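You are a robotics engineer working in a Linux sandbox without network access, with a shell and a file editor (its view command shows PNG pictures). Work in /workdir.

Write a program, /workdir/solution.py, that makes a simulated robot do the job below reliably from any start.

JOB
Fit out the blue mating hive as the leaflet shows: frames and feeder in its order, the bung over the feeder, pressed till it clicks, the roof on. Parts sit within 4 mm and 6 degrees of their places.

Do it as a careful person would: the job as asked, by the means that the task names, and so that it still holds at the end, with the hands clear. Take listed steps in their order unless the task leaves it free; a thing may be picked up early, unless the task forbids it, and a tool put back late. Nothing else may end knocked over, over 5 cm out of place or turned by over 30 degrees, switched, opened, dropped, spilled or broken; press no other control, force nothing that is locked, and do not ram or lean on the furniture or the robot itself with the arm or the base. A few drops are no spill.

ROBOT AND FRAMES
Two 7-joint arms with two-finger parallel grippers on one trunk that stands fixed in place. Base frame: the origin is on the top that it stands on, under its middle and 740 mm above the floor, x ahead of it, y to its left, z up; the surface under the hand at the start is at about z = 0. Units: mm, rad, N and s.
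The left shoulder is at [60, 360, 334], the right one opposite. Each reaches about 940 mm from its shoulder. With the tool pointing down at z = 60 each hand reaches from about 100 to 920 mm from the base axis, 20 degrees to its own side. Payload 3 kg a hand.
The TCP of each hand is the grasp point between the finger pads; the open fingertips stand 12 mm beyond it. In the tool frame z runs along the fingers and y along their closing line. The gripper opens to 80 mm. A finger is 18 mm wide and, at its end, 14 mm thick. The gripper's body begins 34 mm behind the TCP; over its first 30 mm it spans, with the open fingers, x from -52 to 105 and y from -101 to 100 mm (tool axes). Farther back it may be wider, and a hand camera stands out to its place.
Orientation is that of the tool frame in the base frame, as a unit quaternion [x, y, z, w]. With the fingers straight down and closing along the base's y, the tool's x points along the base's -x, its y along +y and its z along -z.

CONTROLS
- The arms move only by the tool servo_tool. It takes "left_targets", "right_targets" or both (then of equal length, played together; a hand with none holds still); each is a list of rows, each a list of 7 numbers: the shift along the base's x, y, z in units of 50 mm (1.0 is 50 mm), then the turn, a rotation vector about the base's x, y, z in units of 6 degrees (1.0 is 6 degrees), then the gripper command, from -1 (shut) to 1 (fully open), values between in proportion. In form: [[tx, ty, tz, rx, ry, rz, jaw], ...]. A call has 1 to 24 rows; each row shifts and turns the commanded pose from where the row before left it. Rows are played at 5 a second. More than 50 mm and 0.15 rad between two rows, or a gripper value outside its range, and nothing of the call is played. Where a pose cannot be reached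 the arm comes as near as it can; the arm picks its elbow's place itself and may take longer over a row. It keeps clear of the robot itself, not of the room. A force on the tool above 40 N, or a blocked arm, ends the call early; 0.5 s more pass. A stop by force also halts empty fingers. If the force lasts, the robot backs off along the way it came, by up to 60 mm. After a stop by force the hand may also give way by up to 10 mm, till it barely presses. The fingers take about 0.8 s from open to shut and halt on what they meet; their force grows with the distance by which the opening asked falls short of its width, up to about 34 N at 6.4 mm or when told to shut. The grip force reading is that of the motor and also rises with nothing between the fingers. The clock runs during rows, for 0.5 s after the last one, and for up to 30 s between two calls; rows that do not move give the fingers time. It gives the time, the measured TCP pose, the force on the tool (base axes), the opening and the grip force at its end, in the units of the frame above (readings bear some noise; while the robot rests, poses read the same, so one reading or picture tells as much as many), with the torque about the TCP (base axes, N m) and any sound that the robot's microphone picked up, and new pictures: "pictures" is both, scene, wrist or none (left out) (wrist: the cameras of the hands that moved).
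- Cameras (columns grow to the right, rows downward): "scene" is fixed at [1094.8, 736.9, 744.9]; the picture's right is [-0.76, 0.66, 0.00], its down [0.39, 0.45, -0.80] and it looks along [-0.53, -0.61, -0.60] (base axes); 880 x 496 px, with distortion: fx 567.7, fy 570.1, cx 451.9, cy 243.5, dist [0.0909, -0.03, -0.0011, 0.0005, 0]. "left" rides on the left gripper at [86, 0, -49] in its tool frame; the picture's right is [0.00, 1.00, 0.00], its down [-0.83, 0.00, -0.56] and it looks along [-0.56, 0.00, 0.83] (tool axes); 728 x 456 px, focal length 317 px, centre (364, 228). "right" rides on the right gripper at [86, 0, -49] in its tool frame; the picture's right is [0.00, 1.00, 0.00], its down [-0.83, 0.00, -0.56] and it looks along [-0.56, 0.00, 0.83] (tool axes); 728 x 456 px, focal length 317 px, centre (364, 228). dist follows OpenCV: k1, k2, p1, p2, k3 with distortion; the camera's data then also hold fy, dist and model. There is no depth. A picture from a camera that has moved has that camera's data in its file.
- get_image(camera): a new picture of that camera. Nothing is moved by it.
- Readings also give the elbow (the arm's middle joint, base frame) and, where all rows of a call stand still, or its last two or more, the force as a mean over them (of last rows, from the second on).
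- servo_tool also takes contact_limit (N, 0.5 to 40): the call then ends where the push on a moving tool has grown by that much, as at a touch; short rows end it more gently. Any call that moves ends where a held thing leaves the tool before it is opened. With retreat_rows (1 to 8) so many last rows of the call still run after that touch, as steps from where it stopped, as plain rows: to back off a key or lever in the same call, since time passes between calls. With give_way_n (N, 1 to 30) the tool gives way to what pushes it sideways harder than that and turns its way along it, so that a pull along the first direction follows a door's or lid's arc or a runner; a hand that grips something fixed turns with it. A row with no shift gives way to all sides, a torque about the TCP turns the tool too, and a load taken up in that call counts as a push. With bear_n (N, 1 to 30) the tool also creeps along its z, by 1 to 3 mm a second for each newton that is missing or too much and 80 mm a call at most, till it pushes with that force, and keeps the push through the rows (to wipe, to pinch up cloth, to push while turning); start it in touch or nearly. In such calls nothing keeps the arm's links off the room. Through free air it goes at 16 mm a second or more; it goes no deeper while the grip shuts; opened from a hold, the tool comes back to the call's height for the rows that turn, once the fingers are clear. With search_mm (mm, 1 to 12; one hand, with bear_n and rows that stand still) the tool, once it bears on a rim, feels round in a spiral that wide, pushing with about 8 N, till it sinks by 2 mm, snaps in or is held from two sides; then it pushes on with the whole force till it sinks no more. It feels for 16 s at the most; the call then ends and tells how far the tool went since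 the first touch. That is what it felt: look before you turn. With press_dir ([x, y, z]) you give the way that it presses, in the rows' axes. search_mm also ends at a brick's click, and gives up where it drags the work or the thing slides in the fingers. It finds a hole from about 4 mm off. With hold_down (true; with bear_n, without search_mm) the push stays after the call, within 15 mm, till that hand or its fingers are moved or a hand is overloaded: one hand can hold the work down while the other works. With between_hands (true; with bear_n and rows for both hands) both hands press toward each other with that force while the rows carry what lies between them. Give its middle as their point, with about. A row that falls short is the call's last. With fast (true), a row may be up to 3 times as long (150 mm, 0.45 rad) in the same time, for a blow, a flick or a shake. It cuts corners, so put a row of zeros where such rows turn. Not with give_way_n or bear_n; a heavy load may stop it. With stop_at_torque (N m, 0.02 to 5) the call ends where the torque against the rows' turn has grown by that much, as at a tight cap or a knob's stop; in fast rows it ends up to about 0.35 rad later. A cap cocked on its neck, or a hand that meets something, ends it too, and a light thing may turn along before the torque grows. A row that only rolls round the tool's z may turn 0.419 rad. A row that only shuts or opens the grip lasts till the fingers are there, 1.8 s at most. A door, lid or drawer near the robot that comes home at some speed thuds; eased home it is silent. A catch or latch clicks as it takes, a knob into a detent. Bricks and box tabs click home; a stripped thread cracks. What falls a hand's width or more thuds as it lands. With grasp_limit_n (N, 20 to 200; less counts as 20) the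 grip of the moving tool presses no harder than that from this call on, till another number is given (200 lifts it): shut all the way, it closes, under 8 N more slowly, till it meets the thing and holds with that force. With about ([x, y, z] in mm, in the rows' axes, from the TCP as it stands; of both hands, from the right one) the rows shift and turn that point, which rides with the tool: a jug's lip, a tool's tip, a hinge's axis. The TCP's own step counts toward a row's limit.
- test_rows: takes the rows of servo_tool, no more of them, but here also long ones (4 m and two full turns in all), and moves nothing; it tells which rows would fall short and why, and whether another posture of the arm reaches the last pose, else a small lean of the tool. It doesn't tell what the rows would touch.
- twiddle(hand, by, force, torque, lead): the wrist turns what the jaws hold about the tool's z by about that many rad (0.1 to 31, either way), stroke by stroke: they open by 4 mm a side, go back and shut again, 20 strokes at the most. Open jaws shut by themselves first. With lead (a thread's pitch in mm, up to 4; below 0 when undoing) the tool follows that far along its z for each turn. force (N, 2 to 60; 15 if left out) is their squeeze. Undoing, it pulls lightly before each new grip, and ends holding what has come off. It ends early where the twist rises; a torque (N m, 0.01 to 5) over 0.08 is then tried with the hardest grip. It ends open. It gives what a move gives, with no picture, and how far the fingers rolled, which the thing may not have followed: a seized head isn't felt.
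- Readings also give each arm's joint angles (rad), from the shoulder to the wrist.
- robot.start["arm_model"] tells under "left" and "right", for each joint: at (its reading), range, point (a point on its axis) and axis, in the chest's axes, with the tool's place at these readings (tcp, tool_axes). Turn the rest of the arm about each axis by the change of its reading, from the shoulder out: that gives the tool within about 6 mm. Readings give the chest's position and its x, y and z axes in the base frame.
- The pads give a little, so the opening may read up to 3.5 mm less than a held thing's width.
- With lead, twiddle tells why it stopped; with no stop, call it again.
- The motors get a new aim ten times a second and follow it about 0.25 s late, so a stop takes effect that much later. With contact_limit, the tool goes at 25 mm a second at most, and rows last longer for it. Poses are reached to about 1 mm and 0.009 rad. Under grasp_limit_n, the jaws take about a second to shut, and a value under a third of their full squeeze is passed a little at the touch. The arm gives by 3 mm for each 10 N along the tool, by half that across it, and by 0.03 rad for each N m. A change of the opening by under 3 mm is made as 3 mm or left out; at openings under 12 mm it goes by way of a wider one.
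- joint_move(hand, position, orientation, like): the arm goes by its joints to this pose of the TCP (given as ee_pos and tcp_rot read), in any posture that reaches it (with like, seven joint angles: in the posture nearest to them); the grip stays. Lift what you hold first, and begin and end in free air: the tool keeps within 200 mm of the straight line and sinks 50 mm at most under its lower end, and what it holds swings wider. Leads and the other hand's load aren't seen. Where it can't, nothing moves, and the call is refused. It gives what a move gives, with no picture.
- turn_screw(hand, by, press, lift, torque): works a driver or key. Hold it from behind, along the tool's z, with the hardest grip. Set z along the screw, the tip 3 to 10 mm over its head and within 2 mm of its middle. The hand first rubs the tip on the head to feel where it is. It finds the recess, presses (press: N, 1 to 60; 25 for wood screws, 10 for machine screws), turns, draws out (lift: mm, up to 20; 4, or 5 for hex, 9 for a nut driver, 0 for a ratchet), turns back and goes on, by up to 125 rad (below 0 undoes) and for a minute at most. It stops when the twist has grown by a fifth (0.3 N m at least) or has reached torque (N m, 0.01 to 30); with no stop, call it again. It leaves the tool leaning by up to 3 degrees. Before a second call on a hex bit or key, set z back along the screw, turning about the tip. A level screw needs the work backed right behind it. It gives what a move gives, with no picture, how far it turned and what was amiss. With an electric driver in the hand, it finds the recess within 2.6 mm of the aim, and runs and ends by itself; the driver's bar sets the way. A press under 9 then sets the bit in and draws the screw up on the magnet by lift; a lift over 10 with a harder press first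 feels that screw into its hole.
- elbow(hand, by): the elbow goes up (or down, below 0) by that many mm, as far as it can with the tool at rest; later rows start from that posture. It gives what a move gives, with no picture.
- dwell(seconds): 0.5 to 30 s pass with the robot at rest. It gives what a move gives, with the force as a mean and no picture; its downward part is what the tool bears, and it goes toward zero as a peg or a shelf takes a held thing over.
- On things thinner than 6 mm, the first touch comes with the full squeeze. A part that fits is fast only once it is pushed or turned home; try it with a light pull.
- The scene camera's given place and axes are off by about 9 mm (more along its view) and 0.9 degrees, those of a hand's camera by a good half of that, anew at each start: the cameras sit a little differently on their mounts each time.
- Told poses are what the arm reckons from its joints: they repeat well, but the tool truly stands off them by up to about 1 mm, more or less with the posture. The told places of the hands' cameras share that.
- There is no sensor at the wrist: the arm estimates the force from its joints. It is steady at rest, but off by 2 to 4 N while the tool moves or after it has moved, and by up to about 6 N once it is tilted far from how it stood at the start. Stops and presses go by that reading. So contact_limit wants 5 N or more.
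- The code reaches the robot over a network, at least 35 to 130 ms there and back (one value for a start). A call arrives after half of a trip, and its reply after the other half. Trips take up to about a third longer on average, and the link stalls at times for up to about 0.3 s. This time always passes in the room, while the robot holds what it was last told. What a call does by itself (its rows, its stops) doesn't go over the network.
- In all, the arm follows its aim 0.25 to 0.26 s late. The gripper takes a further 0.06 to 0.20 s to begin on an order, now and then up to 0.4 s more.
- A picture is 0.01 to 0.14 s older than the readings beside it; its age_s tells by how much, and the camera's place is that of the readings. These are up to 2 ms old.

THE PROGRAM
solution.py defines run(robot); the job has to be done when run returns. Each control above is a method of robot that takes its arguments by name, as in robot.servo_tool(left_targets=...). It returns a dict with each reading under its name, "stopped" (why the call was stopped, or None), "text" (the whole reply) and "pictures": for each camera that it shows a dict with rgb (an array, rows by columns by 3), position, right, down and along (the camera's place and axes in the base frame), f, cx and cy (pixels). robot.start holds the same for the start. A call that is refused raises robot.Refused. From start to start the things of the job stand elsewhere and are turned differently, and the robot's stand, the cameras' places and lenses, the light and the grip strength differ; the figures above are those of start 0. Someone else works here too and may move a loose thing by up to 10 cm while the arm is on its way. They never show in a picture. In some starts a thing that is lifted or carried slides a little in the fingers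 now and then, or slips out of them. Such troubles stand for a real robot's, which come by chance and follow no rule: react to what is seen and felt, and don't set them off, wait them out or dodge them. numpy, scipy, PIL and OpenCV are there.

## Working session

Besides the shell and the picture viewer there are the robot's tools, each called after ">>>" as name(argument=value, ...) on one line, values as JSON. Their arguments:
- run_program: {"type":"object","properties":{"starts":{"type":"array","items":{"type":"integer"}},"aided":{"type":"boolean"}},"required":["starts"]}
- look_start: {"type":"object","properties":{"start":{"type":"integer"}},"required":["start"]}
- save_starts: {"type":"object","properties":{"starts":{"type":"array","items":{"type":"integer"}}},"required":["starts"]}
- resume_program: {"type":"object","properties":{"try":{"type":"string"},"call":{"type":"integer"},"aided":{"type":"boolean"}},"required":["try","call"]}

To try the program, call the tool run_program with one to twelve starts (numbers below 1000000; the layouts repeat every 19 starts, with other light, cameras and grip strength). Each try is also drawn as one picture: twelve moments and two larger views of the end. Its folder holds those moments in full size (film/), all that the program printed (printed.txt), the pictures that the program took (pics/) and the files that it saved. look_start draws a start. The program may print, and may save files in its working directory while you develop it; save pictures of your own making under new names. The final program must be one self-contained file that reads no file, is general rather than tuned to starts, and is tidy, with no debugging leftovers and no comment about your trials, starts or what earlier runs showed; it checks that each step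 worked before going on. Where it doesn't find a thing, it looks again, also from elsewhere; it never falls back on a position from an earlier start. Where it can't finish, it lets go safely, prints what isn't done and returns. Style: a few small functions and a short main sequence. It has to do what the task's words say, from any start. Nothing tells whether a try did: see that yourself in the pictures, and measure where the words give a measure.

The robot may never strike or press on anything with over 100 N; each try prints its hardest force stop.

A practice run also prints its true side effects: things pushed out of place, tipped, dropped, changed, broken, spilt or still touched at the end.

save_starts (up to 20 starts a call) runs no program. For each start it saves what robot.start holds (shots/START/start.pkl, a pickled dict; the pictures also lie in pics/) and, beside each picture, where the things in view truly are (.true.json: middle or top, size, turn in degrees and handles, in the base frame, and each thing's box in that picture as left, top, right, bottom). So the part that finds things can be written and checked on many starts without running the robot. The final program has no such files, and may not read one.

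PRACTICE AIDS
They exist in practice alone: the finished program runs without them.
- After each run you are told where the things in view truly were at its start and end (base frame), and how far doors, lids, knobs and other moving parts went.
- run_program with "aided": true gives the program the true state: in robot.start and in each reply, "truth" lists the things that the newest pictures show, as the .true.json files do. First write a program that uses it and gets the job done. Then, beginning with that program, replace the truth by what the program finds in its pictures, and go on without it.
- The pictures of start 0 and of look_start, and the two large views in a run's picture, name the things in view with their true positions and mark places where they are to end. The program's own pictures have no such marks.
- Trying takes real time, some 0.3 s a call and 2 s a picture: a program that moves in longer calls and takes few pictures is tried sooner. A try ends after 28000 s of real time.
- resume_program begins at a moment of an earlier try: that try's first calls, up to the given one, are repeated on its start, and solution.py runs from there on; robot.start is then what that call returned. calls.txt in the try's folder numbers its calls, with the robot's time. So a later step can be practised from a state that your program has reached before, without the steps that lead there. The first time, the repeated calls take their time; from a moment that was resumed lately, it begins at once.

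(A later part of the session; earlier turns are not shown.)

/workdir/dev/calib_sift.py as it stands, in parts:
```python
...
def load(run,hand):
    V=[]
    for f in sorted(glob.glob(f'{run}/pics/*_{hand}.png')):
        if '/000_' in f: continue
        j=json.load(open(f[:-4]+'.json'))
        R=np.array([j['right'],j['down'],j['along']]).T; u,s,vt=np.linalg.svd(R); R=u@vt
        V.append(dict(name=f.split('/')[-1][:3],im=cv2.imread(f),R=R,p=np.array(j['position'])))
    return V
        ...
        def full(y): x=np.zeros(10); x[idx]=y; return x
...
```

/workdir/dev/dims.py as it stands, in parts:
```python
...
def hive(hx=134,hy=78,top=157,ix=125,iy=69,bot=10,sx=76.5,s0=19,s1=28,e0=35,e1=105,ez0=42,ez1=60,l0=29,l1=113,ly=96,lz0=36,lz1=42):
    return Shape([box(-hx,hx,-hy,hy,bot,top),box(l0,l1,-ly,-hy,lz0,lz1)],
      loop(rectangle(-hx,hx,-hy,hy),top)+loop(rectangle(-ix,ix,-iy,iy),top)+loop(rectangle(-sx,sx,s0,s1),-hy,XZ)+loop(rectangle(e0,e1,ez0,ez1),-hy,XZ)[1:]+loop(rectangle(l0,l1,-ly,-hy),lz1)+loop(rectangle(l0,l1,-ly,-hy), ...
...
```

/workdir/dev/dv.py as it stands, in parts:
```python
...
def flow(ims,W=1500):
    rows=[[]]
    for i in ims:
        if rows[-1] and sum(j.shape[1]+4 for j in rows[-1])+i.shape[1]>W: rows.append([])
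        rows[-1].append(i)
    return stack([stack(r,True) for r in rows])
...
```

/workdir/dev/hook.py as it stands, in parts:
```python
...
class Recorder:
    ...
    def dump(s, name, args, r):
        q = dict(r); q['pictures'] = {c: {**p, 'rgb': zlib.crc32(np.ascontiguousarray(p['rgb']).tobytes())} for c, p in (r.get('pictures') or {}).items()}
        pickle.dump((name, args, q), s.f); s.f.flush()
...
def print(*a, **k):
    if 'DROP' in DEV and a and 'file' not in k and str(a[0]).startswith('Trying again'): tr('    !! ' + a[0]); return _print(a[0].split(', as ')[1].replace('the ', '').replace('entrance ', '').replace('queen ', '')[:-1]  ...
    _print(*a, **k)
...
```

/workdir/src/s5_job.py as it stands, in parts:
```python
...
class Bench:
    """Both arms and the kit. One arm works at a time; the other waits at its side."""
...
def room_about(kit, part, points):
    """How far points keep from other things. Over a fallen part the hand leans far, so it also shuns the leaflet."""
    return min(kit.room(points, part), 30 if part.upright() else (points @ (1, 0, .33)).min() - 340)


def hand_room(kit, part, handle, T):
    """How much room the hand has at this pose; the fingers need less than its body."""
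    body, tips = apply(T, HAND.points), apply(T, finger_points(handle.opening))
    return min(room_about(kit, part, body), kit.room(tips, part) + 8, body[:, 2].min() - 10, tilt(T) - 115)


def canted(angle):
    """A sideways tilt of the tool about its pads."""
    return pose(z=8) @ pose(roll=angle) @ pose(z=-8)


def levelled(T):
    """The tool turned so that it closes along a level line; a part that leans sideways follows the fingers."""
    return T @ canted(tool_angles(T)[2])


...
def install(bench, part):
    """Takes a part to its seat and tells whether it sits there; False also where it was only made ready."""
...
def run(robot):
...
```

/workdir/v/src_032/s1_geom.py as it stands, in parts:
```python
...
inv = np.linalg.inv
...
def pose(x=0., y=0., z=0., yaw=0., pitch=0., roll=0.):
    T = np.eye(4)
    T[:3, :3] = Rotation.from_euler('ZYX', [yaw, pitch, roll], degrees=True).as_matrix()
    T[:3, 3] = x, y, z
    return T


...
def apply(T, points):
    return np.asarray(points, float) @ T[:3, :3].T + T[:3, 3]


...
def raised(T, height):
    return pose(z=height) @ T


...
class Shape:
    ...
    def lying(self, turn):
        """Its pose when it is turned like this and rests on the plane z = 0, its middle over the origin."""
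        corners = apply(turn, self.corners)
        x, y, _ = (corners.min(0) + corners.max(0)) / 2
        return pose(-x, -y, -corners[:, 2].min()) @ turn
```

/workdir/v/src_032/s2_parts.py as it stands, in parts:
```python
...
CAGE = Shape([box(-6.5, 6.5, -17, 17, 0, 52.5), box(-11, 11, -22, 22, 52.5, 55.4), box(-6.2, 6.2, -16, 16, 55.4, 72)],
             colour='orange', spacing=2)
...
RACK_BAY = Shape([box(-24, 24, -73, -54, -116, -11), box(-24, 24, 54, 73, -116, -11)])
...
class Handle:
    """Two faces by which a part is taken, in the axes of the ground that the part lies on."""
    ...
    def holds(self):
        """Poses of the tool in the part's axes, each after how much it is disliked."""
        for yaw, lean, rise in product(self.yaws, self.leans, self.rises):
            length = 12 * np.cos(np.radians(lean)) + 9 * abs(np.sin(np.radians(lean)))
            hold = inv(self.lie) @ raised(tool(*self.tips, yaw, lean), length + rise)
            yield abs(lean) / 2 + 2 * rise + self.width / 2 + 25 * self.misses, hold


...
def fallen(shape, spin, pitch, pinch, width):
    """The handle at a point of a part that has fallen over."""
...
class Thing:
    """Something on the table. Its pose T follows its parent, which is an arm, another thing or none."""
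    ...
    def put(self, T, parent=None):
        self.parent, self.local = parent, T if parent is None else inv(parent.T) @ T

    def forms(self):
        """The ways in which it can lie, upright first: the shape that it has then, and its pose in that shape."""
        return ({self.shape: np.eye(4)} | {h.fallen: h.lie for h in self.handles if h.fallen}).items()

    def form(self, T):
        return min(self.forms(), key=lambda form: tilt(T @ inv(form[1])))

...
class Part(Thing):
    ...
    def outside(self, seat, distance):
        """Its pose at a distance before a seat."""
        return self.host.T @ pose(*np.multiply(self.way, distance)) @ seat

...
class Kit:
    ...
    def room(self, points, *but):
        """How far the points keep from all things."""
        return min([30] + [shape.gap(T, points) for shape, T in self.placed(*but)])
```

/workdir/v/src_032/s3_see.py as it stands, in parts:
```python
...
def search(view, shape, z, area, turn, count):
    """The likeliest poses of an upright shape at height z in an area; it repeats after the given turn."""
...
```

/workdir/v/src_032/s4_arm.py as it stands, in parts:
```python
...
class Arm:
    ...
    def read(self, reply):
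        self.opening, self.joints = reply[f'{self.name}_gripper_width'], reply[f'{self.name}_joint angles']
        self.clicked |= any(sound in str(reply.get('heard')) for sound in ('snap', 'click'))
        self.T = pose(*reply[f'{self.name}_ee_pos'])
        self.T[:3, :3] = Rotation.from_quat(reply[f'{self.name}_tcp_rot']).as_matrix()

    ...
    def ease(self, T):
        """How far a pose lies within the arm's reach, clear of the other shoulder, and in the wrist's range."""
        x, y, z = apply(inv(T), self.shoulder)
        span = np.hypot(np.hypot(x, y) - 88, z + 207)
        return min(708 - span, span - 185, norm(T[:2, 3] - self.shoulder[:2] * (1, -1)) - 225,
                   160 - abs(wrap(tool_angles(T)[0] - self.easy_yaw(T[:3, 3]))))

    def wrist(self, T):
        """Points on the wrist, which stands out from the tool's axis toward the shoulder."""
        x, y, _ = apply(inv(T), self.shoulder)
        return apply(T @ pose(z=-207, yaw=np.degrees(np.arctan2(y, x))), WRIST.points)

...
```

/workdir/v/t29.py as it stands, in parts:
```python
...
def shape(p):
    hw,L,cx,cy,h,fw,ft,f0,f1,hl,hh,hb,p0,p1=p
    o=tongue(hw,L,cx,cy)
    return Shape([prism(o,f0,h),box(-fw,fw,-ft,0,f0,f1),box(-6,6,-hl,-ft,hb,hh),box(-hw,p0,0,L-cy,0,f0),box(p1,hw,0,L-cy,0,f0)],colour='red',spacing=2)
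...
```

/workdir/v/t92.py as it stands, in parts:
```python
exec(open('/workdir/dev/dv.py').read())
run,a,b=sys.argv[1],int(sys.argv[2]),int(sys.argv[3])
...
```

```bash
cd /workdir; ls -lt v/*.py | head -20; cat v/t85.py; cat dev/hook.py
```

```text
-rw-r--r-- 1 agent agent   445 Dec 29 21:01 v/t92.py
-rw-r--r-- 1 agent agent  1010 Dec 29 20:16 v/t91.py
-rw-r--r-- 1 agent agent   395 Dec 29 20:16 v/t90.py
-rw-r--r-- 1 agent agent   388 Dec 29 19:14 v/t107.py
-rw-r--r-- 1 agent agent   421 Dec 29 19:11 v/t106.py
-rw-r--r-- 1 agent agent   541 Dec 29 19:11 v/t105.py
-rw-r--r-- 1 agent agent   614 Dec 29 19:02 v/t104.py
-rw-r--r-- 1 agent agent   857 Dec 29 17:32 v/t103.py
-rw-r--r-- 1 agent agent   687 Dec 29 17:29 v/t102.py
-rw-r--r-- 1 agent agent  1411 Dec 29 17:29 v/t101.py
-rw-r--r-- 1 agent agent   978 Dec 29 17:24 v/t100.py
-rw-r--r-- 1 agent agent  1069 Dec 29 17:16 v/t99.py
-rw-r--r-- 1 agent agent  1227 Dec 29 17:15 v/t98.py
-rw-r--r-- 1 agent agent   611 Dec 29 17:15 v/shapeC.py
-rw-r--r-- 1 agent agent  1003 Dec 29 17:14 v/t97.py
-rw-r--r-- 1 agent agent  1180 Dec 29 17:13 v/t96.py
-rw-r--r-- 1 agent agent   843 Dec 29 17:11 v/t95.py
-rw-r--r-- 1 agent agent   973 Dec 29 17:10 v/t94.py
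-rw-r--r-- 1 agent agent  1522 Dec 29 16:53 v/t93.py
-rw-r--r-- 1 agent agent   912 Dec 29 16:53 v/snaps.py
import sys; sys.argv=['x']
exec(open('/workdir/dev/mockr.py').read().split("\nif __name__")[0])
m=made(411,1); blind(m); _plan=plan; cnt=[0]
def plan(bench,part,handles,goals):
    r=_plan(bench,part,handles,goals); kit=bench.kit
    if part is kit.block and len(goals)==2:
        print('goal',[g[0][:2,3] for g in goals],bool(r)); cnt[0]+=1
        for h in handles[1:4] if cnt[0]>1 else []:
            for d,hold in h.holds():
                Ts=[T@hold for T in [part.T,goals[0][0],goals[1][0]]]
                print('  ',h.tips,tool_angles(Ts[0]).round(),np.array([hand_room(kit,part,h,T) for T in Ts]).round(),*[np.array([min(a.ease(T),2*room_about(kit,part,a.wrist(T))-12) for T in Ts]).round() for a in bench.arms[:1]])
        if cnt[0]>1: sys.exit()
    return r
run(m)


# ================================================================ DEV ONLY
import pickle, sys, time, zlib, traceback, base64
np.set_printoptions(suppress=True, linewidth=200, precision=1, floatmode='fixed')
DEV = dict(ONLY={}, STATE=None, TRIES=2)
#DEVCONFIG
TR = open('trace.txt', 'w', buffering=1)
def tr(*a): print(*a, file=TR)
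def P6(T): return np.r_[T[:3, 3], Rotation.from_matrix(T[:3, :3]).as_euler('ZYX', degrees=True)]
class Recorder:
    def __init__(s, robot):
        s.robot, s.start, s.Refused, s.n, s.t, s.truth = robot, robot.start, robot.Refused, 0, 0, None
        s.f = open('log.pkl', 'wb'); s.dump('start', {}, robot.start)
    def dump(s, name, args, r):
        q = dict(r); q['pictures'] = {c: {**p, 'rgb': zlib.crc32(np.ascontiguousarray(p['rgb']).tobytes())} for c, p in (r.get('pictures') or {}).items()}
        pickle.dump((name, args, q), s.f); s.f.flush()
    def __getattr__(s, name):
        def call(**args):
            names = [f.name for f in traceback.extract_stack()]
            if name == 'servo_tool' and DEV.get('NOW') and 'insert' in names and 'travel' in names:
                key = [k for k in args if k.endswith('_targets')][0]; rows = [list(r) for r in args[key]]; w = DEV.pop('NOW')
                k = int(RNG.integers(0, min(DEV.get('ROWS', 4), max(1, len(rows) - 2)))); tr(f'    DROP at row {k} of {len(rows)}')
                rows = rows[:k + 3]
                for r in rows[k:]: r[6] = min(1., (w + 14) / 40 - 1)
                r = s.robot.servo_tool(**{key: rows}); s.n += 1; s.dump(name, {key: rows}, r)
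                args = {key: [[0, 0, 0, 0, 0, 0, -1.]]}
            r = getattr(s.robot, name)(**args); s.n += 1; s.dump(name, args, r)
            st = '>'.join(f.name for f in traceback.extract_stack()[:-1] if f.name not in ('run', 'attempt', 'install', 'play', 'follow', '<module>', 'look', 'main', 'dev_run') and f.filename == run.__code__.co_filename)
            if name == 'get_image':
                tr(f'#{s.n} {st} PIC {args["camera"]}'); s.truth = r.get('truth')
            else:
                s.t = r['time_s']; hs = [h for h in ('left', 'right') if args.get(h + '_targets') or args.get('hand') == h] or ['left']
                for h in hs:
                    T = pose(*r[h + '_ee_pos']); T[:3, :3] = Rotation.from_quat(r[h + '_tcp_rot']).as_matrix()
                    o = {k: v for k, v in args.items() if not k.endswith('_targets') and v}
                    extra = {k: v for k, v in r.items() if not k.startswith(('stops so', 'stopped in', 'left', 'right', 'chest', 'pictures', 'text', 'time_s', 'truth', 'taken')) and v is not None}
                    tr(f'#{s.n} t{s.t:.0f} {st} {h[0]}{len(args.get(h + "_targets", []))}', o or '', np.r_[T[:3, 3], tool_angles(T)], 'F', np.array(r[h + '_force']), 'w', r[h + '_gripper_width'], extra or '')
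            return r
        return call
_fit = fit
def fit(views, guesses, *a, **k):
    before = [g.T for g in guesses]; out = _fit(views, guesses, *a, **k); who = sys._getframe(1).f_code.co_name
    if who not in ('rate', 'trial', 'measure'):
        for g, B in zip(guesses, before): tr(f'    {who} {g.shape.colour} {g.found}/{g.sought}', P6(g.T), 'moved', step_between(np.eye(4), inv(B) @ g.T))
        if len(guesses) == 2: tr('    rel', P6(inv(guesses[1].T) @ guesses[0].T))
    return out
_put = Thing.put
def put(s, T, parent=None):
    who = sys._getframe(1).f_code.co_name; _put(s, T, parent)
    L = sys._getframe(1).f_locals
    if who in ('find', 'track_down', 'confirm', 'refresh', 'calibrate') and parent is None: tr(f'    put {who} {s.name}', P6(T), 'mark %.2f' % L.get('mark', L.get('support', 0)))
Thing.put = put
_attempt = attempt
def state(bench):
    k = bench.kit; idx = lambda p: None if p is None else p.name if isinstance(p, Arm) else k.things.index(p)
    return dict(arms=[(a.mount, a.jaw) for a in bench.arms], things=[(t.local, idx(t.parent)) for t in k.things], homes=[getattr(t, 'home', None) for t in k.things], mat=k.mat)
def restore(bench, S):
    k = bench.kit
    for a, (m, j) in zip(bench.arms, S['arms']): a.mount, a.jaw, a.slack = m, j, (.5, .15)
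    while len(k.things) < len(S['things']): k.things.append(Thing('rack', RACK_BAY, 0, 180))
    for t, (l, p) in zip(k.things, S['things']): t.local, t.parent = l, None if p is None else k.things[p]
    for t, h in zip(k.things, S['homes']): t.home = h
    k.mat = S['mat'] if 'mat' in S else apply(k.slide.home, SLIDE.middle)[:2]
    for t in k.things:
        if t.parent is not None: t.floor = t.host.floor + t.seat[2, 3]; t.shape = t.fitted or t.shape
def attempt(bench, part):
    R = bench.arms[0].robot; i = bench.kit.parts.index(part)
    if DEV.get('TEST') and i == 0: exec(DEV['TEST'], {**globals(), 'bench': bench, 'kit': bench.kit, 'R': R})
    only = DEV['ONLY'].get(round(R.start['left_ee_pos'][1]), DEV['ONLY'].get(0))
    if only is not None and i not in only: return
    pickle.dump(state(bench), open(f'state_{i}_{R.n}.pkl', 'wb')); tr(f'=== {i} {part.name} from call {R.n}')
    cycles = DEV.get('CYCLES', 1) if i in DEV.get('DROP', ()) else 0; orig = part.T
    try:
        for c in range(cycles):
            DEV['NOW'] = part.handles[0].width; DEV['BACK'] = (bench, orig) if c < cycles - 1 else None; tr(f'--- cycle {c}')
            try: _attempt(bench, part); print('OK')
            except Cycle: print('ok')
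        if not cycles: _attempt(bench, part)
    except Setback as e:
        if 'DROP' not in DEV: raise
        print('FAILED', e); put_back(bench); part.astray = False
    finally: DEV['BACK'] = None; DEV.pop('NOW', 0); print(f'{i}@{R.t:.0f}', end=' ')
class Cycle(Exception): pass
_print = print
def print(*a, **k):
    if 'DROP' in DEV and a and 'file' not in k and str(a[0]).startswith('Trying again'): tr('    !! ' + a[0]); return _print(a[0].split(', as ')[1].replace('the ', '').replace('entrance ', '').replace('queen ', '')[:-1] + ';', end=' ')
    _print(*a, **k)
_insert, _line_up = insert, line_up
def insert(kit, arm, part, seat):
    global line_up
    rng = np.random.default_rng(1); R = arm.robot
    if DEV.get('BACK') and not DEV.get('NOW'):
        arm.travel(part.outside(seat, part.stops[0]) @ inv(part.local), kit); _line_up(kit, arm, part); bench, orig = DEV['BACK']
        set_down(bench, arm, part, min((orig @ pose(yaw=y) for y in range(0, 360, max(part.turn, 30))), key=lambda T: -arm.ease(T @ inv(part.local)))); raise Cycle
    def line_up(kit, arm, part):
        ok = _line_up(kit, arm, part); e = rng.normal(0, 1, 3) * DEV['ERR']; count[0] += 1
        if ok: part.host.put(part.host.T @ pose(e[0], e[1], 0, .4 * e[2]), part.host.parent); tr('    ERR', e)
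        return ok
    for k in range(DEV.get('REPEAT', 0)):
        count = [0]
        try: _insert(kit, arm, part, seat); print(f'{count[0] - 1}({part.distance(seat):.1f})', end=' ')
        except Setback: print('X', end=' '); continue
        arm.move(raised(arm.T, part.stops[0] - part.distance(seat)), 15)
    line_up = _line_up; _insert(kit, arm, part, seat)
_run = run
def run(robot):
    global survey
    if DEV['STATE']:
        S = pickle.loads(base64.b64decode(DEV['STATE'])); survey = lambda bench: restore(bench, S)
        robot.start['pictures'] = {h: dict(position=[0, 0, 0], right=[1, 0, 0], down=[0, 1, 0], along=[0, 0, 1], rgb=np.zeros(1)) for h in ('left', 'right')}
    global RNG; RNG = np.random.default_rng(int(robot.start['pictures']['left']['rgb'].sum()) + DEV.get('SEED', 0))
    _run(Recorder(robot))
```

```bash
cd /workdir; cat dev/mockr.py; ls runs/030_start*/state_9* runs/031_start*/state_9* | head -30
```

```text
# the mock on made-up layouts; 'fast' = planning only, with true poses for the pictures
import sys; args=sys.argv[1:]; sys.argv=sys.argv[:1]
exec(open('/workdir/dev/mock.py').read().split("if __name__")[0])
WILD='wild' in args
def hull(o,T,grow=0):
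    P=np.vstack([apply(T,c)[:,:2] for c,_,_ in o.solids])
    if not WILD and grow: c=np.vstack([c for c,_,_ in o.solids]); P=apply(T,box(*np.c_[c.min(0),c.max(0)].ravel()).reshape(-1,3))[:,:2]
    P=(P[:,None]+grow*np.array(circle(0,1))[None]).reshape(-1,2)
    return cv2.convexHull(P.astype(np.float32))
def apart(m,o,T,grow,skip): return all(cv2.intersectConvexConvex(hull(o,T,grow),hull(q,q.T))[0]<1 for q in m.objs if q is not o and q.n not in skip)
MATS=('fmat','lmat','rmat')
def shuffle(m,rng,phive=.5):
    B=m.by; l=m.layout; moved=[]
    if l in(5,15,18): B['hive'].T=pose(400,235,0,90)
    B['slide'].T=B['fmat'].T@pose(-46,0,10,-90)@pose(y=-42); B['block'].T=B['fmat'].T@pose(98,0,10); B['crown'].T=B['rmat'].T@pose(0,-90,10)
    B['roof'].T=B['lmat'].T@pose(-44,0,10,90); B['cage'].T=B['lmat'].T@pose(108,-51,14)
    for mat,names in (('fmat',('slide','block')),('lmat',('stand','bung','cage','roof')),('rmat',('rack','crown','yellow','brown','green'))):
        for _ in range(20):
            D=B[mat].T@pose(*rng.uniform(-20,20,2),0,rng.uniform(-5,5))@inv(B[mat].T)
            if apart(m,B[mat],D@B[mat].T,8,names) and (mat!='fmat' or 572<(D@B[mat].T)[0,3]<618):
                for o in m.objs:
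                    if o.n in (mat,*names): o.T=D@o.T
                break
    for n,prob,mat in (('hive',phive,None),('slide',.7,'fmat'),('block',.7,'fmat'),('crown',.5,'rmat'),('roof',.8,'lmat'),('cage',.8,'lmat')):
        o=B[n]; mid=SH[n].middle*[1,1,0]; c=apply(o.T,mid)
        for _ in range(400 if rng.random()<prob else 0):
            d=rng.uniform(-100,100,2); T=pose(*c[:2]+d,0 if n=='hive' else 10,rng.uniform(-180,180))@pose(*-mid); p=apply(T,mid)
            if norm(d)>100 or p[0]>680: continue
            if mat and B[mat].depth(np.array([[*p[:2],5]]))<4.9: continue
            if mat and n in('slide','crown') and min(B[mat].depth(np.array([[*p[:2]+e,5]])) for e in ((35,0),(-35,0),(0,35),(0,-35)))<4.9: continue
            if apart(m,o,T,rng.uniform(12,30) if n=='hive' else 20 if n in('slide','block') and not WILD else 12,('bung',mat)): o.T=T; moved.append(f'{n} {p[:2].round().astype(int)} {heading(T):.0f}'); break
    return moved
def blind(m):
    """replaces all seeing by the true poses"""
    global survey,confirm,refresh,line_up,seated,track_down,covered_table
    pair={}
    def true(t): return pair[t].T
    def survey(bench):
        k=bench.kit; left=[o for o in m.objs]
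        for t in k.things:
            n=t.shape.colour if t in k.frames else dict(zip((k.hive,k.slide,k.block,k.crown,k.cage,k.bung,k.roof,k.stand),'hive slide block crown cage bung roof stand'.split())).get(t,t.name)
            if t is k.frames[0] or t in k.frames[1:]:
                o=min((o for o in left if o.n==n),key=lambda o:o.T[1,3])
            else: o=next(o for o in left if o.n==n)
            left.remove(o); pair[t]=o; t.put(o.T)
        k.mat=apply(k.slide.T,SLIDE.middle)[:2]; k.mat[0]=np.clip(k.mat[0],595,615)
        for f in k.frames: k.things.append(Thing('rack',RACK_BAY,0,180)); k.things[-1].put(f.T)
        for a in bench.arms[::-1]: a.travel(a.aimed((510,340 if a.side>0 else -230,0),540,0,30),k)
    def confirm(bench,arm,part): part.put(true(part)); return True
    def refresh(bench,thing,arm=None): thing.put(true(thing),thing.parent)
    def track_down(bench,part): part.astray=False; part.put(true(part))
    def line_up(kit,arm,part): part.put(true(part),arm); return True
    def seated(kit,arm,part,seat): part.put(true(part)); return part.settle()
    def covered_table(views,blockers,area):
        c=np.mgrid[slice(*area[0],3),slice(*area[1],3),5:6].reshape(3,-1).T.astype(float); keep=np.zeros(len(c),bool)
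        for n in (*MATS,'leaflet'):
            o=m.by[n]; L=apply(inv(o.T),c).T
            for _,p,_ in o.solids: keep|=(p[:,:3]@L+p[:,3:]).max(0)<0
        for v in views: pass
        seen=np.any([v.shows(c*[1,1,0],v.eye,blockers) for v in views],0)
        return (c*[1,1,0])[keep&seen]
    m.picture=lambda h,draw=True,old=m.picture: {**old(h,False),'rgb':np.zeros((456,728,3),np.uint8)}
def made(st,phive=.5):
    m=Mock(st); m.layout=st%19; m.moved=shuffle(m,np.random.default_rng(st+1000),phive); return m
def plan_picture(m):
    im=np.full((620,1500,3),(68,122,170),np.uint8)
    for o in sorted(m.objs,key=lambda o:max(apply(o.T,c)[:,2].max() for c,_,_ in o.solids)):
        for c,_,col in o.solids:
            P=apply(o.T,c); h=cv2.convexHull(np.c_[P[:,1]+720,P[:,0]-110].astype(np.int32)); cv2.fillConvexPoly(im,h,[int(v) for v in col[::-1]]); cv2.polylines(im,[h],True,(0,0,0))
    y=int(m.by['fmat'].T[1,3])+720; return im[:,max(0,y-450):y+450]
if __name__=='__main__':
  fast='fast' in args; upto=next((int(a[5:]) for a in args if a.startswith('upto=')),12); ph=next((float(a[5:]) for a in args if a.startswith('hive=')),.5)
  _attempt=attempt
  def attempt(bench,part):
      if bench.kit.parts.index(part)<upto: _attempt(bench,part)
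  for st in [n for a in args if a[0].isdigit() for n in range(int(a.split('-')[0]),int(a.split('-')[-1])+1)]:
    m=made(st,ph); print('== layout',st,st%19,m.moved,flush=True); t=time.time()
    if fast: blind(m)
    run(m)
    print('END',st,'sim %.0f calls %d pics %d real %.0f'%(m.t,m.calls,m.pics,time.time()-t),'seated',sum(o.host is not None for o in m.objs),'warn',sorted({n for n in m.notes if '!!' in n}),flush=True)
runs/030_start126/state_9_211.pkl
runs/030_start127/state_9_212.pkl
runs/030_start128/state_9_216.pkl
runs/030_start132/state_9_222.pkl
runs/030_start133/state_9_217.pkl
runs/030_start135/state_9_268.pkl
runs/030_start144/state_9_209.pkl
runs/030_start148/state_9_235.pkl
runs/030_start151/state_9_234.pkl
runs/030_start157/state_9_315.pkl
runs/030_start167/state_9_272.pkl
runs/030_start176/state_9_217.pkl
runs/031_start200/state_9_194.pkl
runs/031_start201/state_9_246.pkl
runs/031_start202/state_9_250.pkl
runs/031_start203/state_9_241.pkl
runs/031_start204/state_9_215.pkl
runs/031_start205/state_9_254.pkl
runs/031_start206/state_9_234.pkl
runs/031_start207/state_9_218.pkl
runs/031_start208/state_9_257.pkl
runs/031_start209/state_9_199.pkl
runs/031_start210/state_9_200.pkl
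runs/031_start211/state_9_292.pkl
```

```bash
cd /workdir; export OMP_NUM_THREADS=1; cat > v/reach.py <<'E'
# share of dropped parts for which a first grip is planned: reach.py <part index> <n per state> [form index]
exec(open('/workdir/dev/dv.py').read())
from types import SimpleNamespace
def restore(f):
    S=pickle.load(open(f,'rb')); st=pickle.load(open('/workdir/shots/0/start.pkl','rb'))
    bench=Bench(SimpleNamespace(start=st)); k=bench.kit
    for a,(m,j) in zip(bench.arms,S['arms']): a.mount=m
    while len(k.things)<len(S['things']): k.things.append(Thing('rack',RACK_BAY,0,180))
    for t,(l,p) in zip(k.things,S['things']): t.local,t.parent=l,None if p is None else k.things[p]
    for t,h in zip(k.things,S['homes']): t.home=h
    k.mat=S['mat']
    for t in k.things:
        if t.parent is not None: t.floor=t.host.floor+t.seat[2,3]; t.shape=t.fitted or t.shape
    return bench
class Found(Exception): pass
def take(bench,part,*grip): raise Found(grip)
def first_grip(bench,part):
    try: install(bench,part)
    except Found as f: return f.args[0]
    except NoRoom: return None
def drops(bench,part,rng,n,form):
    kit=bench.kit; a=part.T[:2,3].copy(); b=part.outside(part.seat,0)[:2,3]; forms=list(part.forms()); out=[]
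    while len(out)<n:
        j=rng.integers(len(forms)) if form is None else form; shape,lie=forms[j]
        p=a+(b-a)*rng.uniform(0,.8)+rng.normal(0,30,2)
        T=pose(*p,rng.choice([0,10]),rng.uniform(-180,180))@(lie if j else part.shape.lying(np.eye(4)))
        if kit.room(apply(raised(T,.5),part.shape.points),part)>1: out.append((j,T))
    return out
if __name__=='__main__':
    i,n=int(sys.argv[1]),int(sys.argv[2]); form=int(sys.argv[3]) if len(sys.argv)>3 else None
    rng=np.random.default_rng(0); ok,tot=Counter(),Counter(); bad=[]; t0=time.time()
    for f in sorted(glob.glob(f'/workdir/runs/03[01]_start*/state_{i}_*.pkl')):
        bench=restore(f); part=bench.kit.parts[i]
        for j,T in drops(bench,part,rng,n,form):
            part.put(T); g=first_grip(bench,part); tot[j]+=1; ok[j]+=g is not None
            if g is None: bad.append((f,j,T))
    print({int(j):f'{ok[j]}/{tot[j]}' for j in sorted(tot)},'%.0f s'%(time.time()-t0))
    pickle.dump(bad,open(f'/workdir/v/bad{i}.pkl','wb'))
E
(python3 v/reach.py 9 12 & python3 v/reach.py 10 12 ; wait)
```

```text
{0: '37/73', 1: '27/64', 2: '39/79', 3: '17/72'} 571 s
Still running in the background as job /tmp/bash_jobs.1000/88cacd20ecde (pid 10001).
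```

```bash
cd /workdir; sleep 200; cat /tmp/bash_jobs.1000/88cacd20ecde/stdout; export OMP_NUM_THREADS=1; cat > v/t110.py <<'E'
import sys; args=sys.argv[1:]
exec(open('/workdir/v/reach.py').read().split("if __name__")[0])
i=int(args[0]); bad=pickle.load(open(f'v/bad{i}.pkl','rb')); ims=[]
for f in sorted({b[0] for b in bad})[:20]:
    bench=restore(f); kit=bench.kit; part=kit.parts[i]; im=np.full((460,620,3),235,np.uint8); y0=kit.hive.T[1,3]-520
    px=lambda P: np.c_[P[:,1]-y0,P[:,0]-260].astype(np.int32)
    for t in kit.things:
        if t is part or t in kit.frames: continue
        for s in t.shape.solids: cv2.polylines(im,[cv2.convexHull(px(apply(t.T,s.reshape(-1,3))))],True,(90,90,90),1)
    for g,j,T in bad:
        if g==f:
            for s in part.shape.solids: cv2.fillConvexPoly(im,cv2.convexHull(px(apply(T,s.reshape(-1,3)))),[(0,0,220),(0,160,0),(220,0,0),(200,0,200),(0,0,0)][j])
    cv2.putText(im,f.split('/')[-2],(3,20),0,.7,(0,0,0),1)
    ims.append(cv2.resize(im,None,fx=.6,fy=.6,interpolation=cv2.INTER_AREA))
cv2.imwrite('v/a.png',flow(ims,1520))
E
python3 v/t110.py 9
```

```text
{0: '37/73', 1: '27/64', 2: '39/79', 3: '17/72'} 571 s
{0: '77/111', 1: '64/101', 2: '41/76'} 637 s
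```

View /workdir/v/a.png

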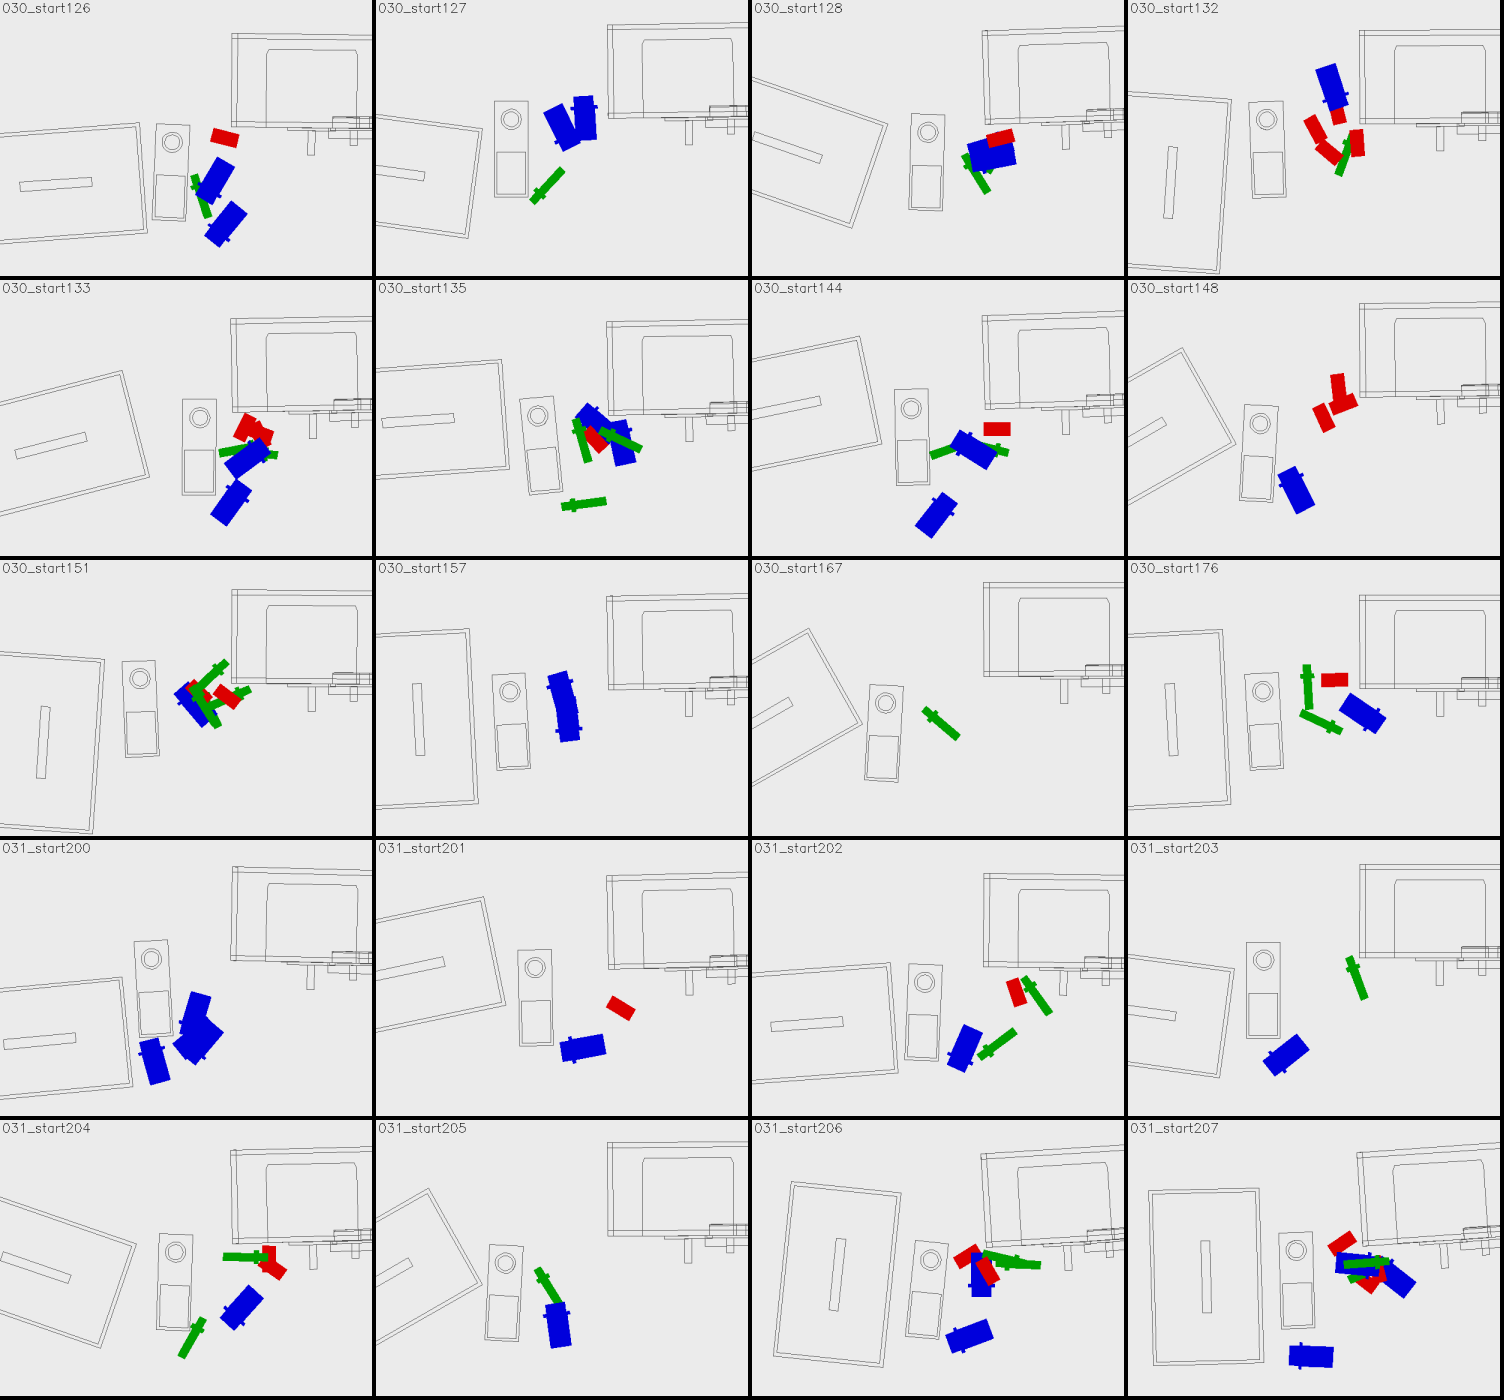

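```bash
cd /workdir; cat > v/t111.py <<'E'
import glob,re
for d in sorted(glob.glob('runs/0[12][0-9]_start*')+glob.glob('runs/03*_start*')):
    try: tr=open(d+'/trace.txt').read().splitlines()
    except FileNotFoundError: continue
    if any('DROP at row' in l for l in tr): continue
    for k,l in enumerate(tr):
        m=re.match(r'#\d+ t\d+ (\S+) [lr](\d+).*?\[([^\]]*)\] F .* w ([\d.]+)',l)
        if m and float(m[4])<6 and re.search('insert|set_down|^take$|shift>take$',m[1]) and 'fingers' not in m[1]:
            nxt=next((x for x in tr[k:] if 'put track_down' in x),'')
            print(d[5:],m[1],m[2],' '.join(m[3].split()[:3]),'->',' '.join(nxt.split()[2:]))
E
python3 v/t111.py; grep -h "slipped" runs/0[23]*_start*/printed.txt | grep -o "the [a-z ]* slipped" | sort | uniq -c; ls -d runs/0[23]*_start* | wc -l
```

```text
010_start41 insert>travel 13 401.7 473.8 275.2 -> 
010_start41 insert>travel 19 528.1 -186.0 249.8 -> 
010_start42 take 5 392.0 420.6 144.9 -> 
010_start43 take 3 401.4 582.9 144.9 -> 
015_start57 take 3 613.2 37.9 52.3 -> 
015_start57 insert>insert>travel 24 678.2 -2.4 47.1 -> 
017_start69 insert>insert>travel 10 610.6 390.2 99.2 -> 
017_start70 insert>insert>travel 24 504.0 568.5 197.4 -> 
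017_start71 clear_front>shift>set_down>travel 9 611.5 407.9 78.4 -> 
017_start72 insert>insert>travel 24 588.1 141.0 61.6 -> 
017_start75 take 3 385.9 652.5 140.2 -> 
017_start78 insert>insert>travel 14 392.9 241.8 271.1 -> 
020_start81 clear_front>shift>set_down>travel 21 305.3 200.0 239.4 -> floor slide [573.3 128.1 10.3 -9.7 -0.1 -0.4] mark 0.78
020_start81 take 3 400.8 584.4 139.1 -> brown frame [400.7 584.6 116.6 90.0 0.4 0.0] mark 0.93
020_start82 insert>insert>travel 14 404.3 470.0 262.9 -> brown frame [405.1 470.1 116.9 95.1 0.3 0.0] mark 0.93
020_start86 insert>insert>travel 17 411.1 599.2 261.3 -> brown frame [415.6 594.3 119.9 90.7 0.8 -0.1] mark 0.98
020_start86 insert>insert>travel 16 391.2 343.6 274.9 -> brown frame [376.9 389.1 95.3 86.3 0.0 -0.1] mark 0.89
021_start92 insert>insert>travel 19 504.0 227.7 196.6 -> crown board [559.4 287.7 10.4 76.3 -0.2 -0.2] mark 0.97
021_start98 insert>insert>travel 19 472.2 -27.5 268.5 -> roof [480.9 -66.3 19.8 35.1 -3.6 -1.6] mark 0.96
022_start129 take 3 377.9 661.5 139.9 -> yellow frame [378.2 660.7 117.3 94.1 0.5 0.1] mark 1.01
024_start116 make_ready>shift>set_down>travel 9 651.5 -212.4 80.1 -> floor slide [ 639.3 -191.0 9.1 29.8 0.1 1.1] mark 0.80
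024_start116 take 3 649.2 -329.8 103.9 -> queen cage [ 672.1 -309.9 12.6 -56.2 87.3 -156.2] mark 0.85
026_start18 shift>take 3 556.2 131.4 52.3 -> floor slide [572.9 133.8 10.4 -83.3 0.2 -0.2] mark 0.90
026_start18 make_ready>shift>set_down>travel 17 636.9 213.0 80.4 -> entrance block [611.3 231.8 9.5 171.2 0.6 0.9] mark 0.93
026_start18 insert>insert>travel 18 612.5 254.2 98.8 -> entrance block [613.0 251.8 9.3 163.0 0.7 0.6] mark 0.86
029_start111 insert>insert>travel 21 508.4 -364.7 265.7 -> roof [ 518.5 -389.5 10.8 174.4 -0.1 -0.1] mark 0.92
029_start115 insert>insert>travel 20 394.4 586.7 267.4 -> yellow frame [393.4 633.5 117.3 87.3 -1.3 0.1] mark 0.93
029_start118 take 3 389.2 540.9 141.5 -> feeder [387.3 541.9 118.0 90.7 0.4 1.1] mark 0.87
029_start122 make_ready>shift>take 3 568.1 115.3 49.9 -> floor slide [570.9 150.1 10.6 -3.0 0.1 -0.2] mark 0.90
029_start123 make_ready>shift>set_down>travel 8 601.2 160.6 63.0 -> floor slide [ 594.4 146.7 10.6 -175.2 0.1 0.1] mark 0.68
030_start126 take 3 665.9 162.7 52.1 -> floor slide [637.7 180.1 8.8 60.0 0.5 0.5] mark 0.71
030_start157 insert>insert>travel 10 544.8 316.4 73.1 -> entrance block [507.1 292.2 28.4 -87.0 0.1 175.5] mark 0.77
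030_start157 stand_up>shift>set_down>travel 22 612.7 258.9 72.7 -> entrance block [617.1 261.3 11.4 88.2 0.2 -0.2] mark 0.99
030_start157 take 3 400.8 584.6 139.6 -> brown frame [401.8 584.5 116.3 89.2 0.4 0.3] mark 0.96
031_start201 make_ready>shift>take 3 617.1 -133.4 48.5 -> floor slide [615.8 -98.3 11.2 1.6 0.1 -0.7] mark 0.86
031_start201 insert>insert>travel 18 410.9 417.2 266.7 -> brown frame [412.7 416.3 117.6 75.3 0.5 -0.2] mark 0.88
031_start203 insert>insert>travel 22 655.8 239.6 46.4 -> floor slide [620.8 240.4 9.8 89.9 0.2 0.3] mark 0.94
031_start203 take 3 326.1 687.9 139.5 -> brown frame [326.6 688.7 116.5 69.9 0.4 -0.3] mark 0.94
031_start204 insert>insert>travel 24 610.6 180.9 158.0 -> floor slide [610.4 209.0 9.0 -0.6 -0.0 0.1] mark 0.98
031_start206 insert>insert>travel 14 403.6 243.6 266.2 -> brown frame [402.9 243.0 116.2 97.4 0.2 0.0] mark 0.94
031_start206 take 3 403.8 243.2 139.0 -> brown frame [403.1 243.3 116.5 97.3 0.1 0.1] mark 0.92
031_start206 insert>insert>travel 21 505.1 -356.2 266.2 -> roof [ 514.5 -389.0 11.2 174.4 -0.1 -0.2] mark 0.90
031_start208 take 3 389.4 652.2 139.6 -> yellow frame [389.0 652.4 117.5 101.1 0.4 -0.0] mark 1.01
031_start211 insert>insert>travel 19 599.2 308.9 175.5 -> crown board [601.6 291.9 10.3 97.4 -0.2 0.2] mark 0.99
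     10 the brown frame slipped
      3 the crown board slipped
      5 the entrance block slipped
      3 the feeder slipped
     10 the floor slide slipped
      2 the hive body slipped
      2 the queen cage slipped
      5 the roof slipped
      5 the yellow frame slipped
109
```

```bash
cd /workdir; export OMP_NUM_THREADS=1; cat > v/t112.py <<'E'
import sys; args=sys.argv[1:]
exec(open('/workdir/v/reach.py').read().split("if __name__")[0])
i=int(args[0]); bad=pickle.load(open(f'v/bad{i}.pkl','rb'))
LE=(0,15,-15,28,-28,45,-45,60,-60)
def feasible(bench,part,h,turns,cants):
    kit=bench.kit
    for d,hold in h.holds():
        for turn,c in product(turns,cants):
            T=levelled(part.T@hold); p=pose(*T[:3,3]); T=p@pose(yaw=turn)@inv(p)@T@canted(c)
            g=replace(h,opening=min(80,h.opening+abs(turn)*.45))
            if hand_room(kit,part,g,T)>(0 if h.fallen else 3):
                for arm in bench.arms:
                    if min(min(arm.ease(U),2*room_about(kit,part,arm.wrist(U))-12) for U in (T,raised(T,60)))>0: return True
    return False
res={}; B={}
for f,j,T in bad:
    bench=B.setdefault(f,None) or restore(f); B[f]=bench; part=bench.kit.parts[i]; part.put(T)
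    hs=[h for h in part.handles if (h.fallen or part.shape) is part.form(T)[0]]
    more=[replace(h,leans=LE) for h in hs]
    if i==10 and j==3: more=[replace(h,yaws=range(0,360,30)) for h in more]
    faces=[Handle((0,0,58),32,48,(0,180),LE)] if i==9 and j==0 else []
    if i==9 and j: faces=[replace(fallen(CAGE,*a),leans=LE) for a in ([(90,84.5,(0,0,12),13),(90,84.5,(0,0,35),13)] if j==1 else [(0,85,(0,0,12),34),(0,85,(0,0,35),34)])]
    levels=[('same',hs,[0],[0]),('leans',more,[0],[0]),('faces',faces,[0],[0]),('turn20',more+faces,[20,-20],[0]),('turn40',more+faces,[40,-40],[0]),('cant',more+faces,[0,20,-20,40,-40],[15,-15])]
    lv=next((n for n,H,t,c in levels if any(feasible(bench,part,h,t,c) for h in H)),'none')
    res.setdefault(int(j),Counter())[lv]+=1
for j in sorted(res): print(i,j,dict(res[j]))
E
(python3 v/t112.py 9 & python3 v/t112.py 10; wait)
```

```text
9 0 {'faces': 17, 'leans': 17}
9 1 {'faces': 20, 'cant': 4, 'turn40': 2, 'leans': 5, 'turn20': 5, 'none': 1}
9 2 {'turn20': 10, 'faces': 14, 'turn40': 6, 'leans': 2, 'none': 1, 'cant': 2}
Still running in the background as job /tmp/bash_jobs.1000/f2d8cc5f6146 (pid 10069).
```

```bash
cd /workdir; cat /tmp/bash_jobs.1000/f2d8cc5f6146/stdout; export OMP_NUM_THREADS=1; cat > v/t113.py <<'E'
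import sys; args=sys.argv[1:]
exec(open('/workdir/v/reach.py').read().split("if __name__")[0])
import cProfile,pstats
bad=pickle.load(open(f'v/bad9.pkl','rb'))
def go():
  for f,j,T in bad[:8]:
    bench=restore(f); part=bench.kit.parts[9]; part.put(T); first_grip(bench,part)
cProfile.run('go()','v/prof'); pstats.Stats('v/prof').sort_stats('cumtime').print_stats(14)
E
python3 v/t113.py | cut -c1-150
```

```text
9 0 {'faces': 17, 'leans': 17}
9 1 {'faces': 20, 'cant': 4, 'turn40': 2, 'leans': 5, 'turn20': 5, 'none': 1}
9 2 {'turn20': 10, 'faces': 14, 'turn40': 6, 'leans': 2, 'none': 1, 'cant': 2}
10 0 {'cant': 12, 'leans': 12, 'none': 8, 'turn20': 3, 'turn40': 1}
10 1 {'turn20': 16, 'leans': 2, 'turn40': 5, 'cant': 6, 'none': 8}
10 2 {'leans': 10, 'turn20': 12, 'none': 6, 'cant': 8, 'turn40': 4}
10 3 {'leans': 31, 'cant': 7, 'turn20': 5, 'none': 12}
Tue Dec 29 21:39:50 2026    v/prof

         2383574 function calls (2353963 primitive calls) in 13.359 seconds

   Ordered by: cumulative time
   List reduced from 207 to 14 due to restriction <14>

   ncalls  tottime  percall  cumtime  percall filename:lineno(function)
        1    0.000    0.000   13.360   13.360 {built-in method builtins.exec}
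        1    0.001    0.001   13.360   13.360 <string>:1(<module>)
        1    0.004    0.004   13.359   13.359 /workdir/v/t113.py:5(go)
        8    0.000    0.000   11.634    1.454 <string>:17(first_grip)
        8    0.000    0.000   11.634    1.454 /workdir/src/s5_job.py:575(install)
        7    0.000    0.000   11.546    1.649 /workdir/src/s5_job.py:370(stand_up)
       29    0.046    0.002   10.279    0.354 /workdir/src/s5_job.py:244(plan)
        7    0.000    0.000   10.203    1.458 /workdir/src/s5_job.py:348(shift)
        7    0.000    0.000   10.203    1.458 {built-in method builtins.next}
        7    0.000    0.000   10.203    1.458 /workdir/src/s5_job.py:353(<genexpr>)
       35    0.001    0.000   10.203    0.292 /workdir/src/s5_job.py:351(<genexpr>)
     3130    0.186    0.000    8.581    0.003 /workdir/src/s2_parts.py:236(room)
     1160    0.022    0.000    8.141    0.007 /workdir/src/s5_job.py:228(hand_room)
    59470    4.121    0.000    8.123    0.000 /workdir/src/s1_geom.py:176(gap)
```

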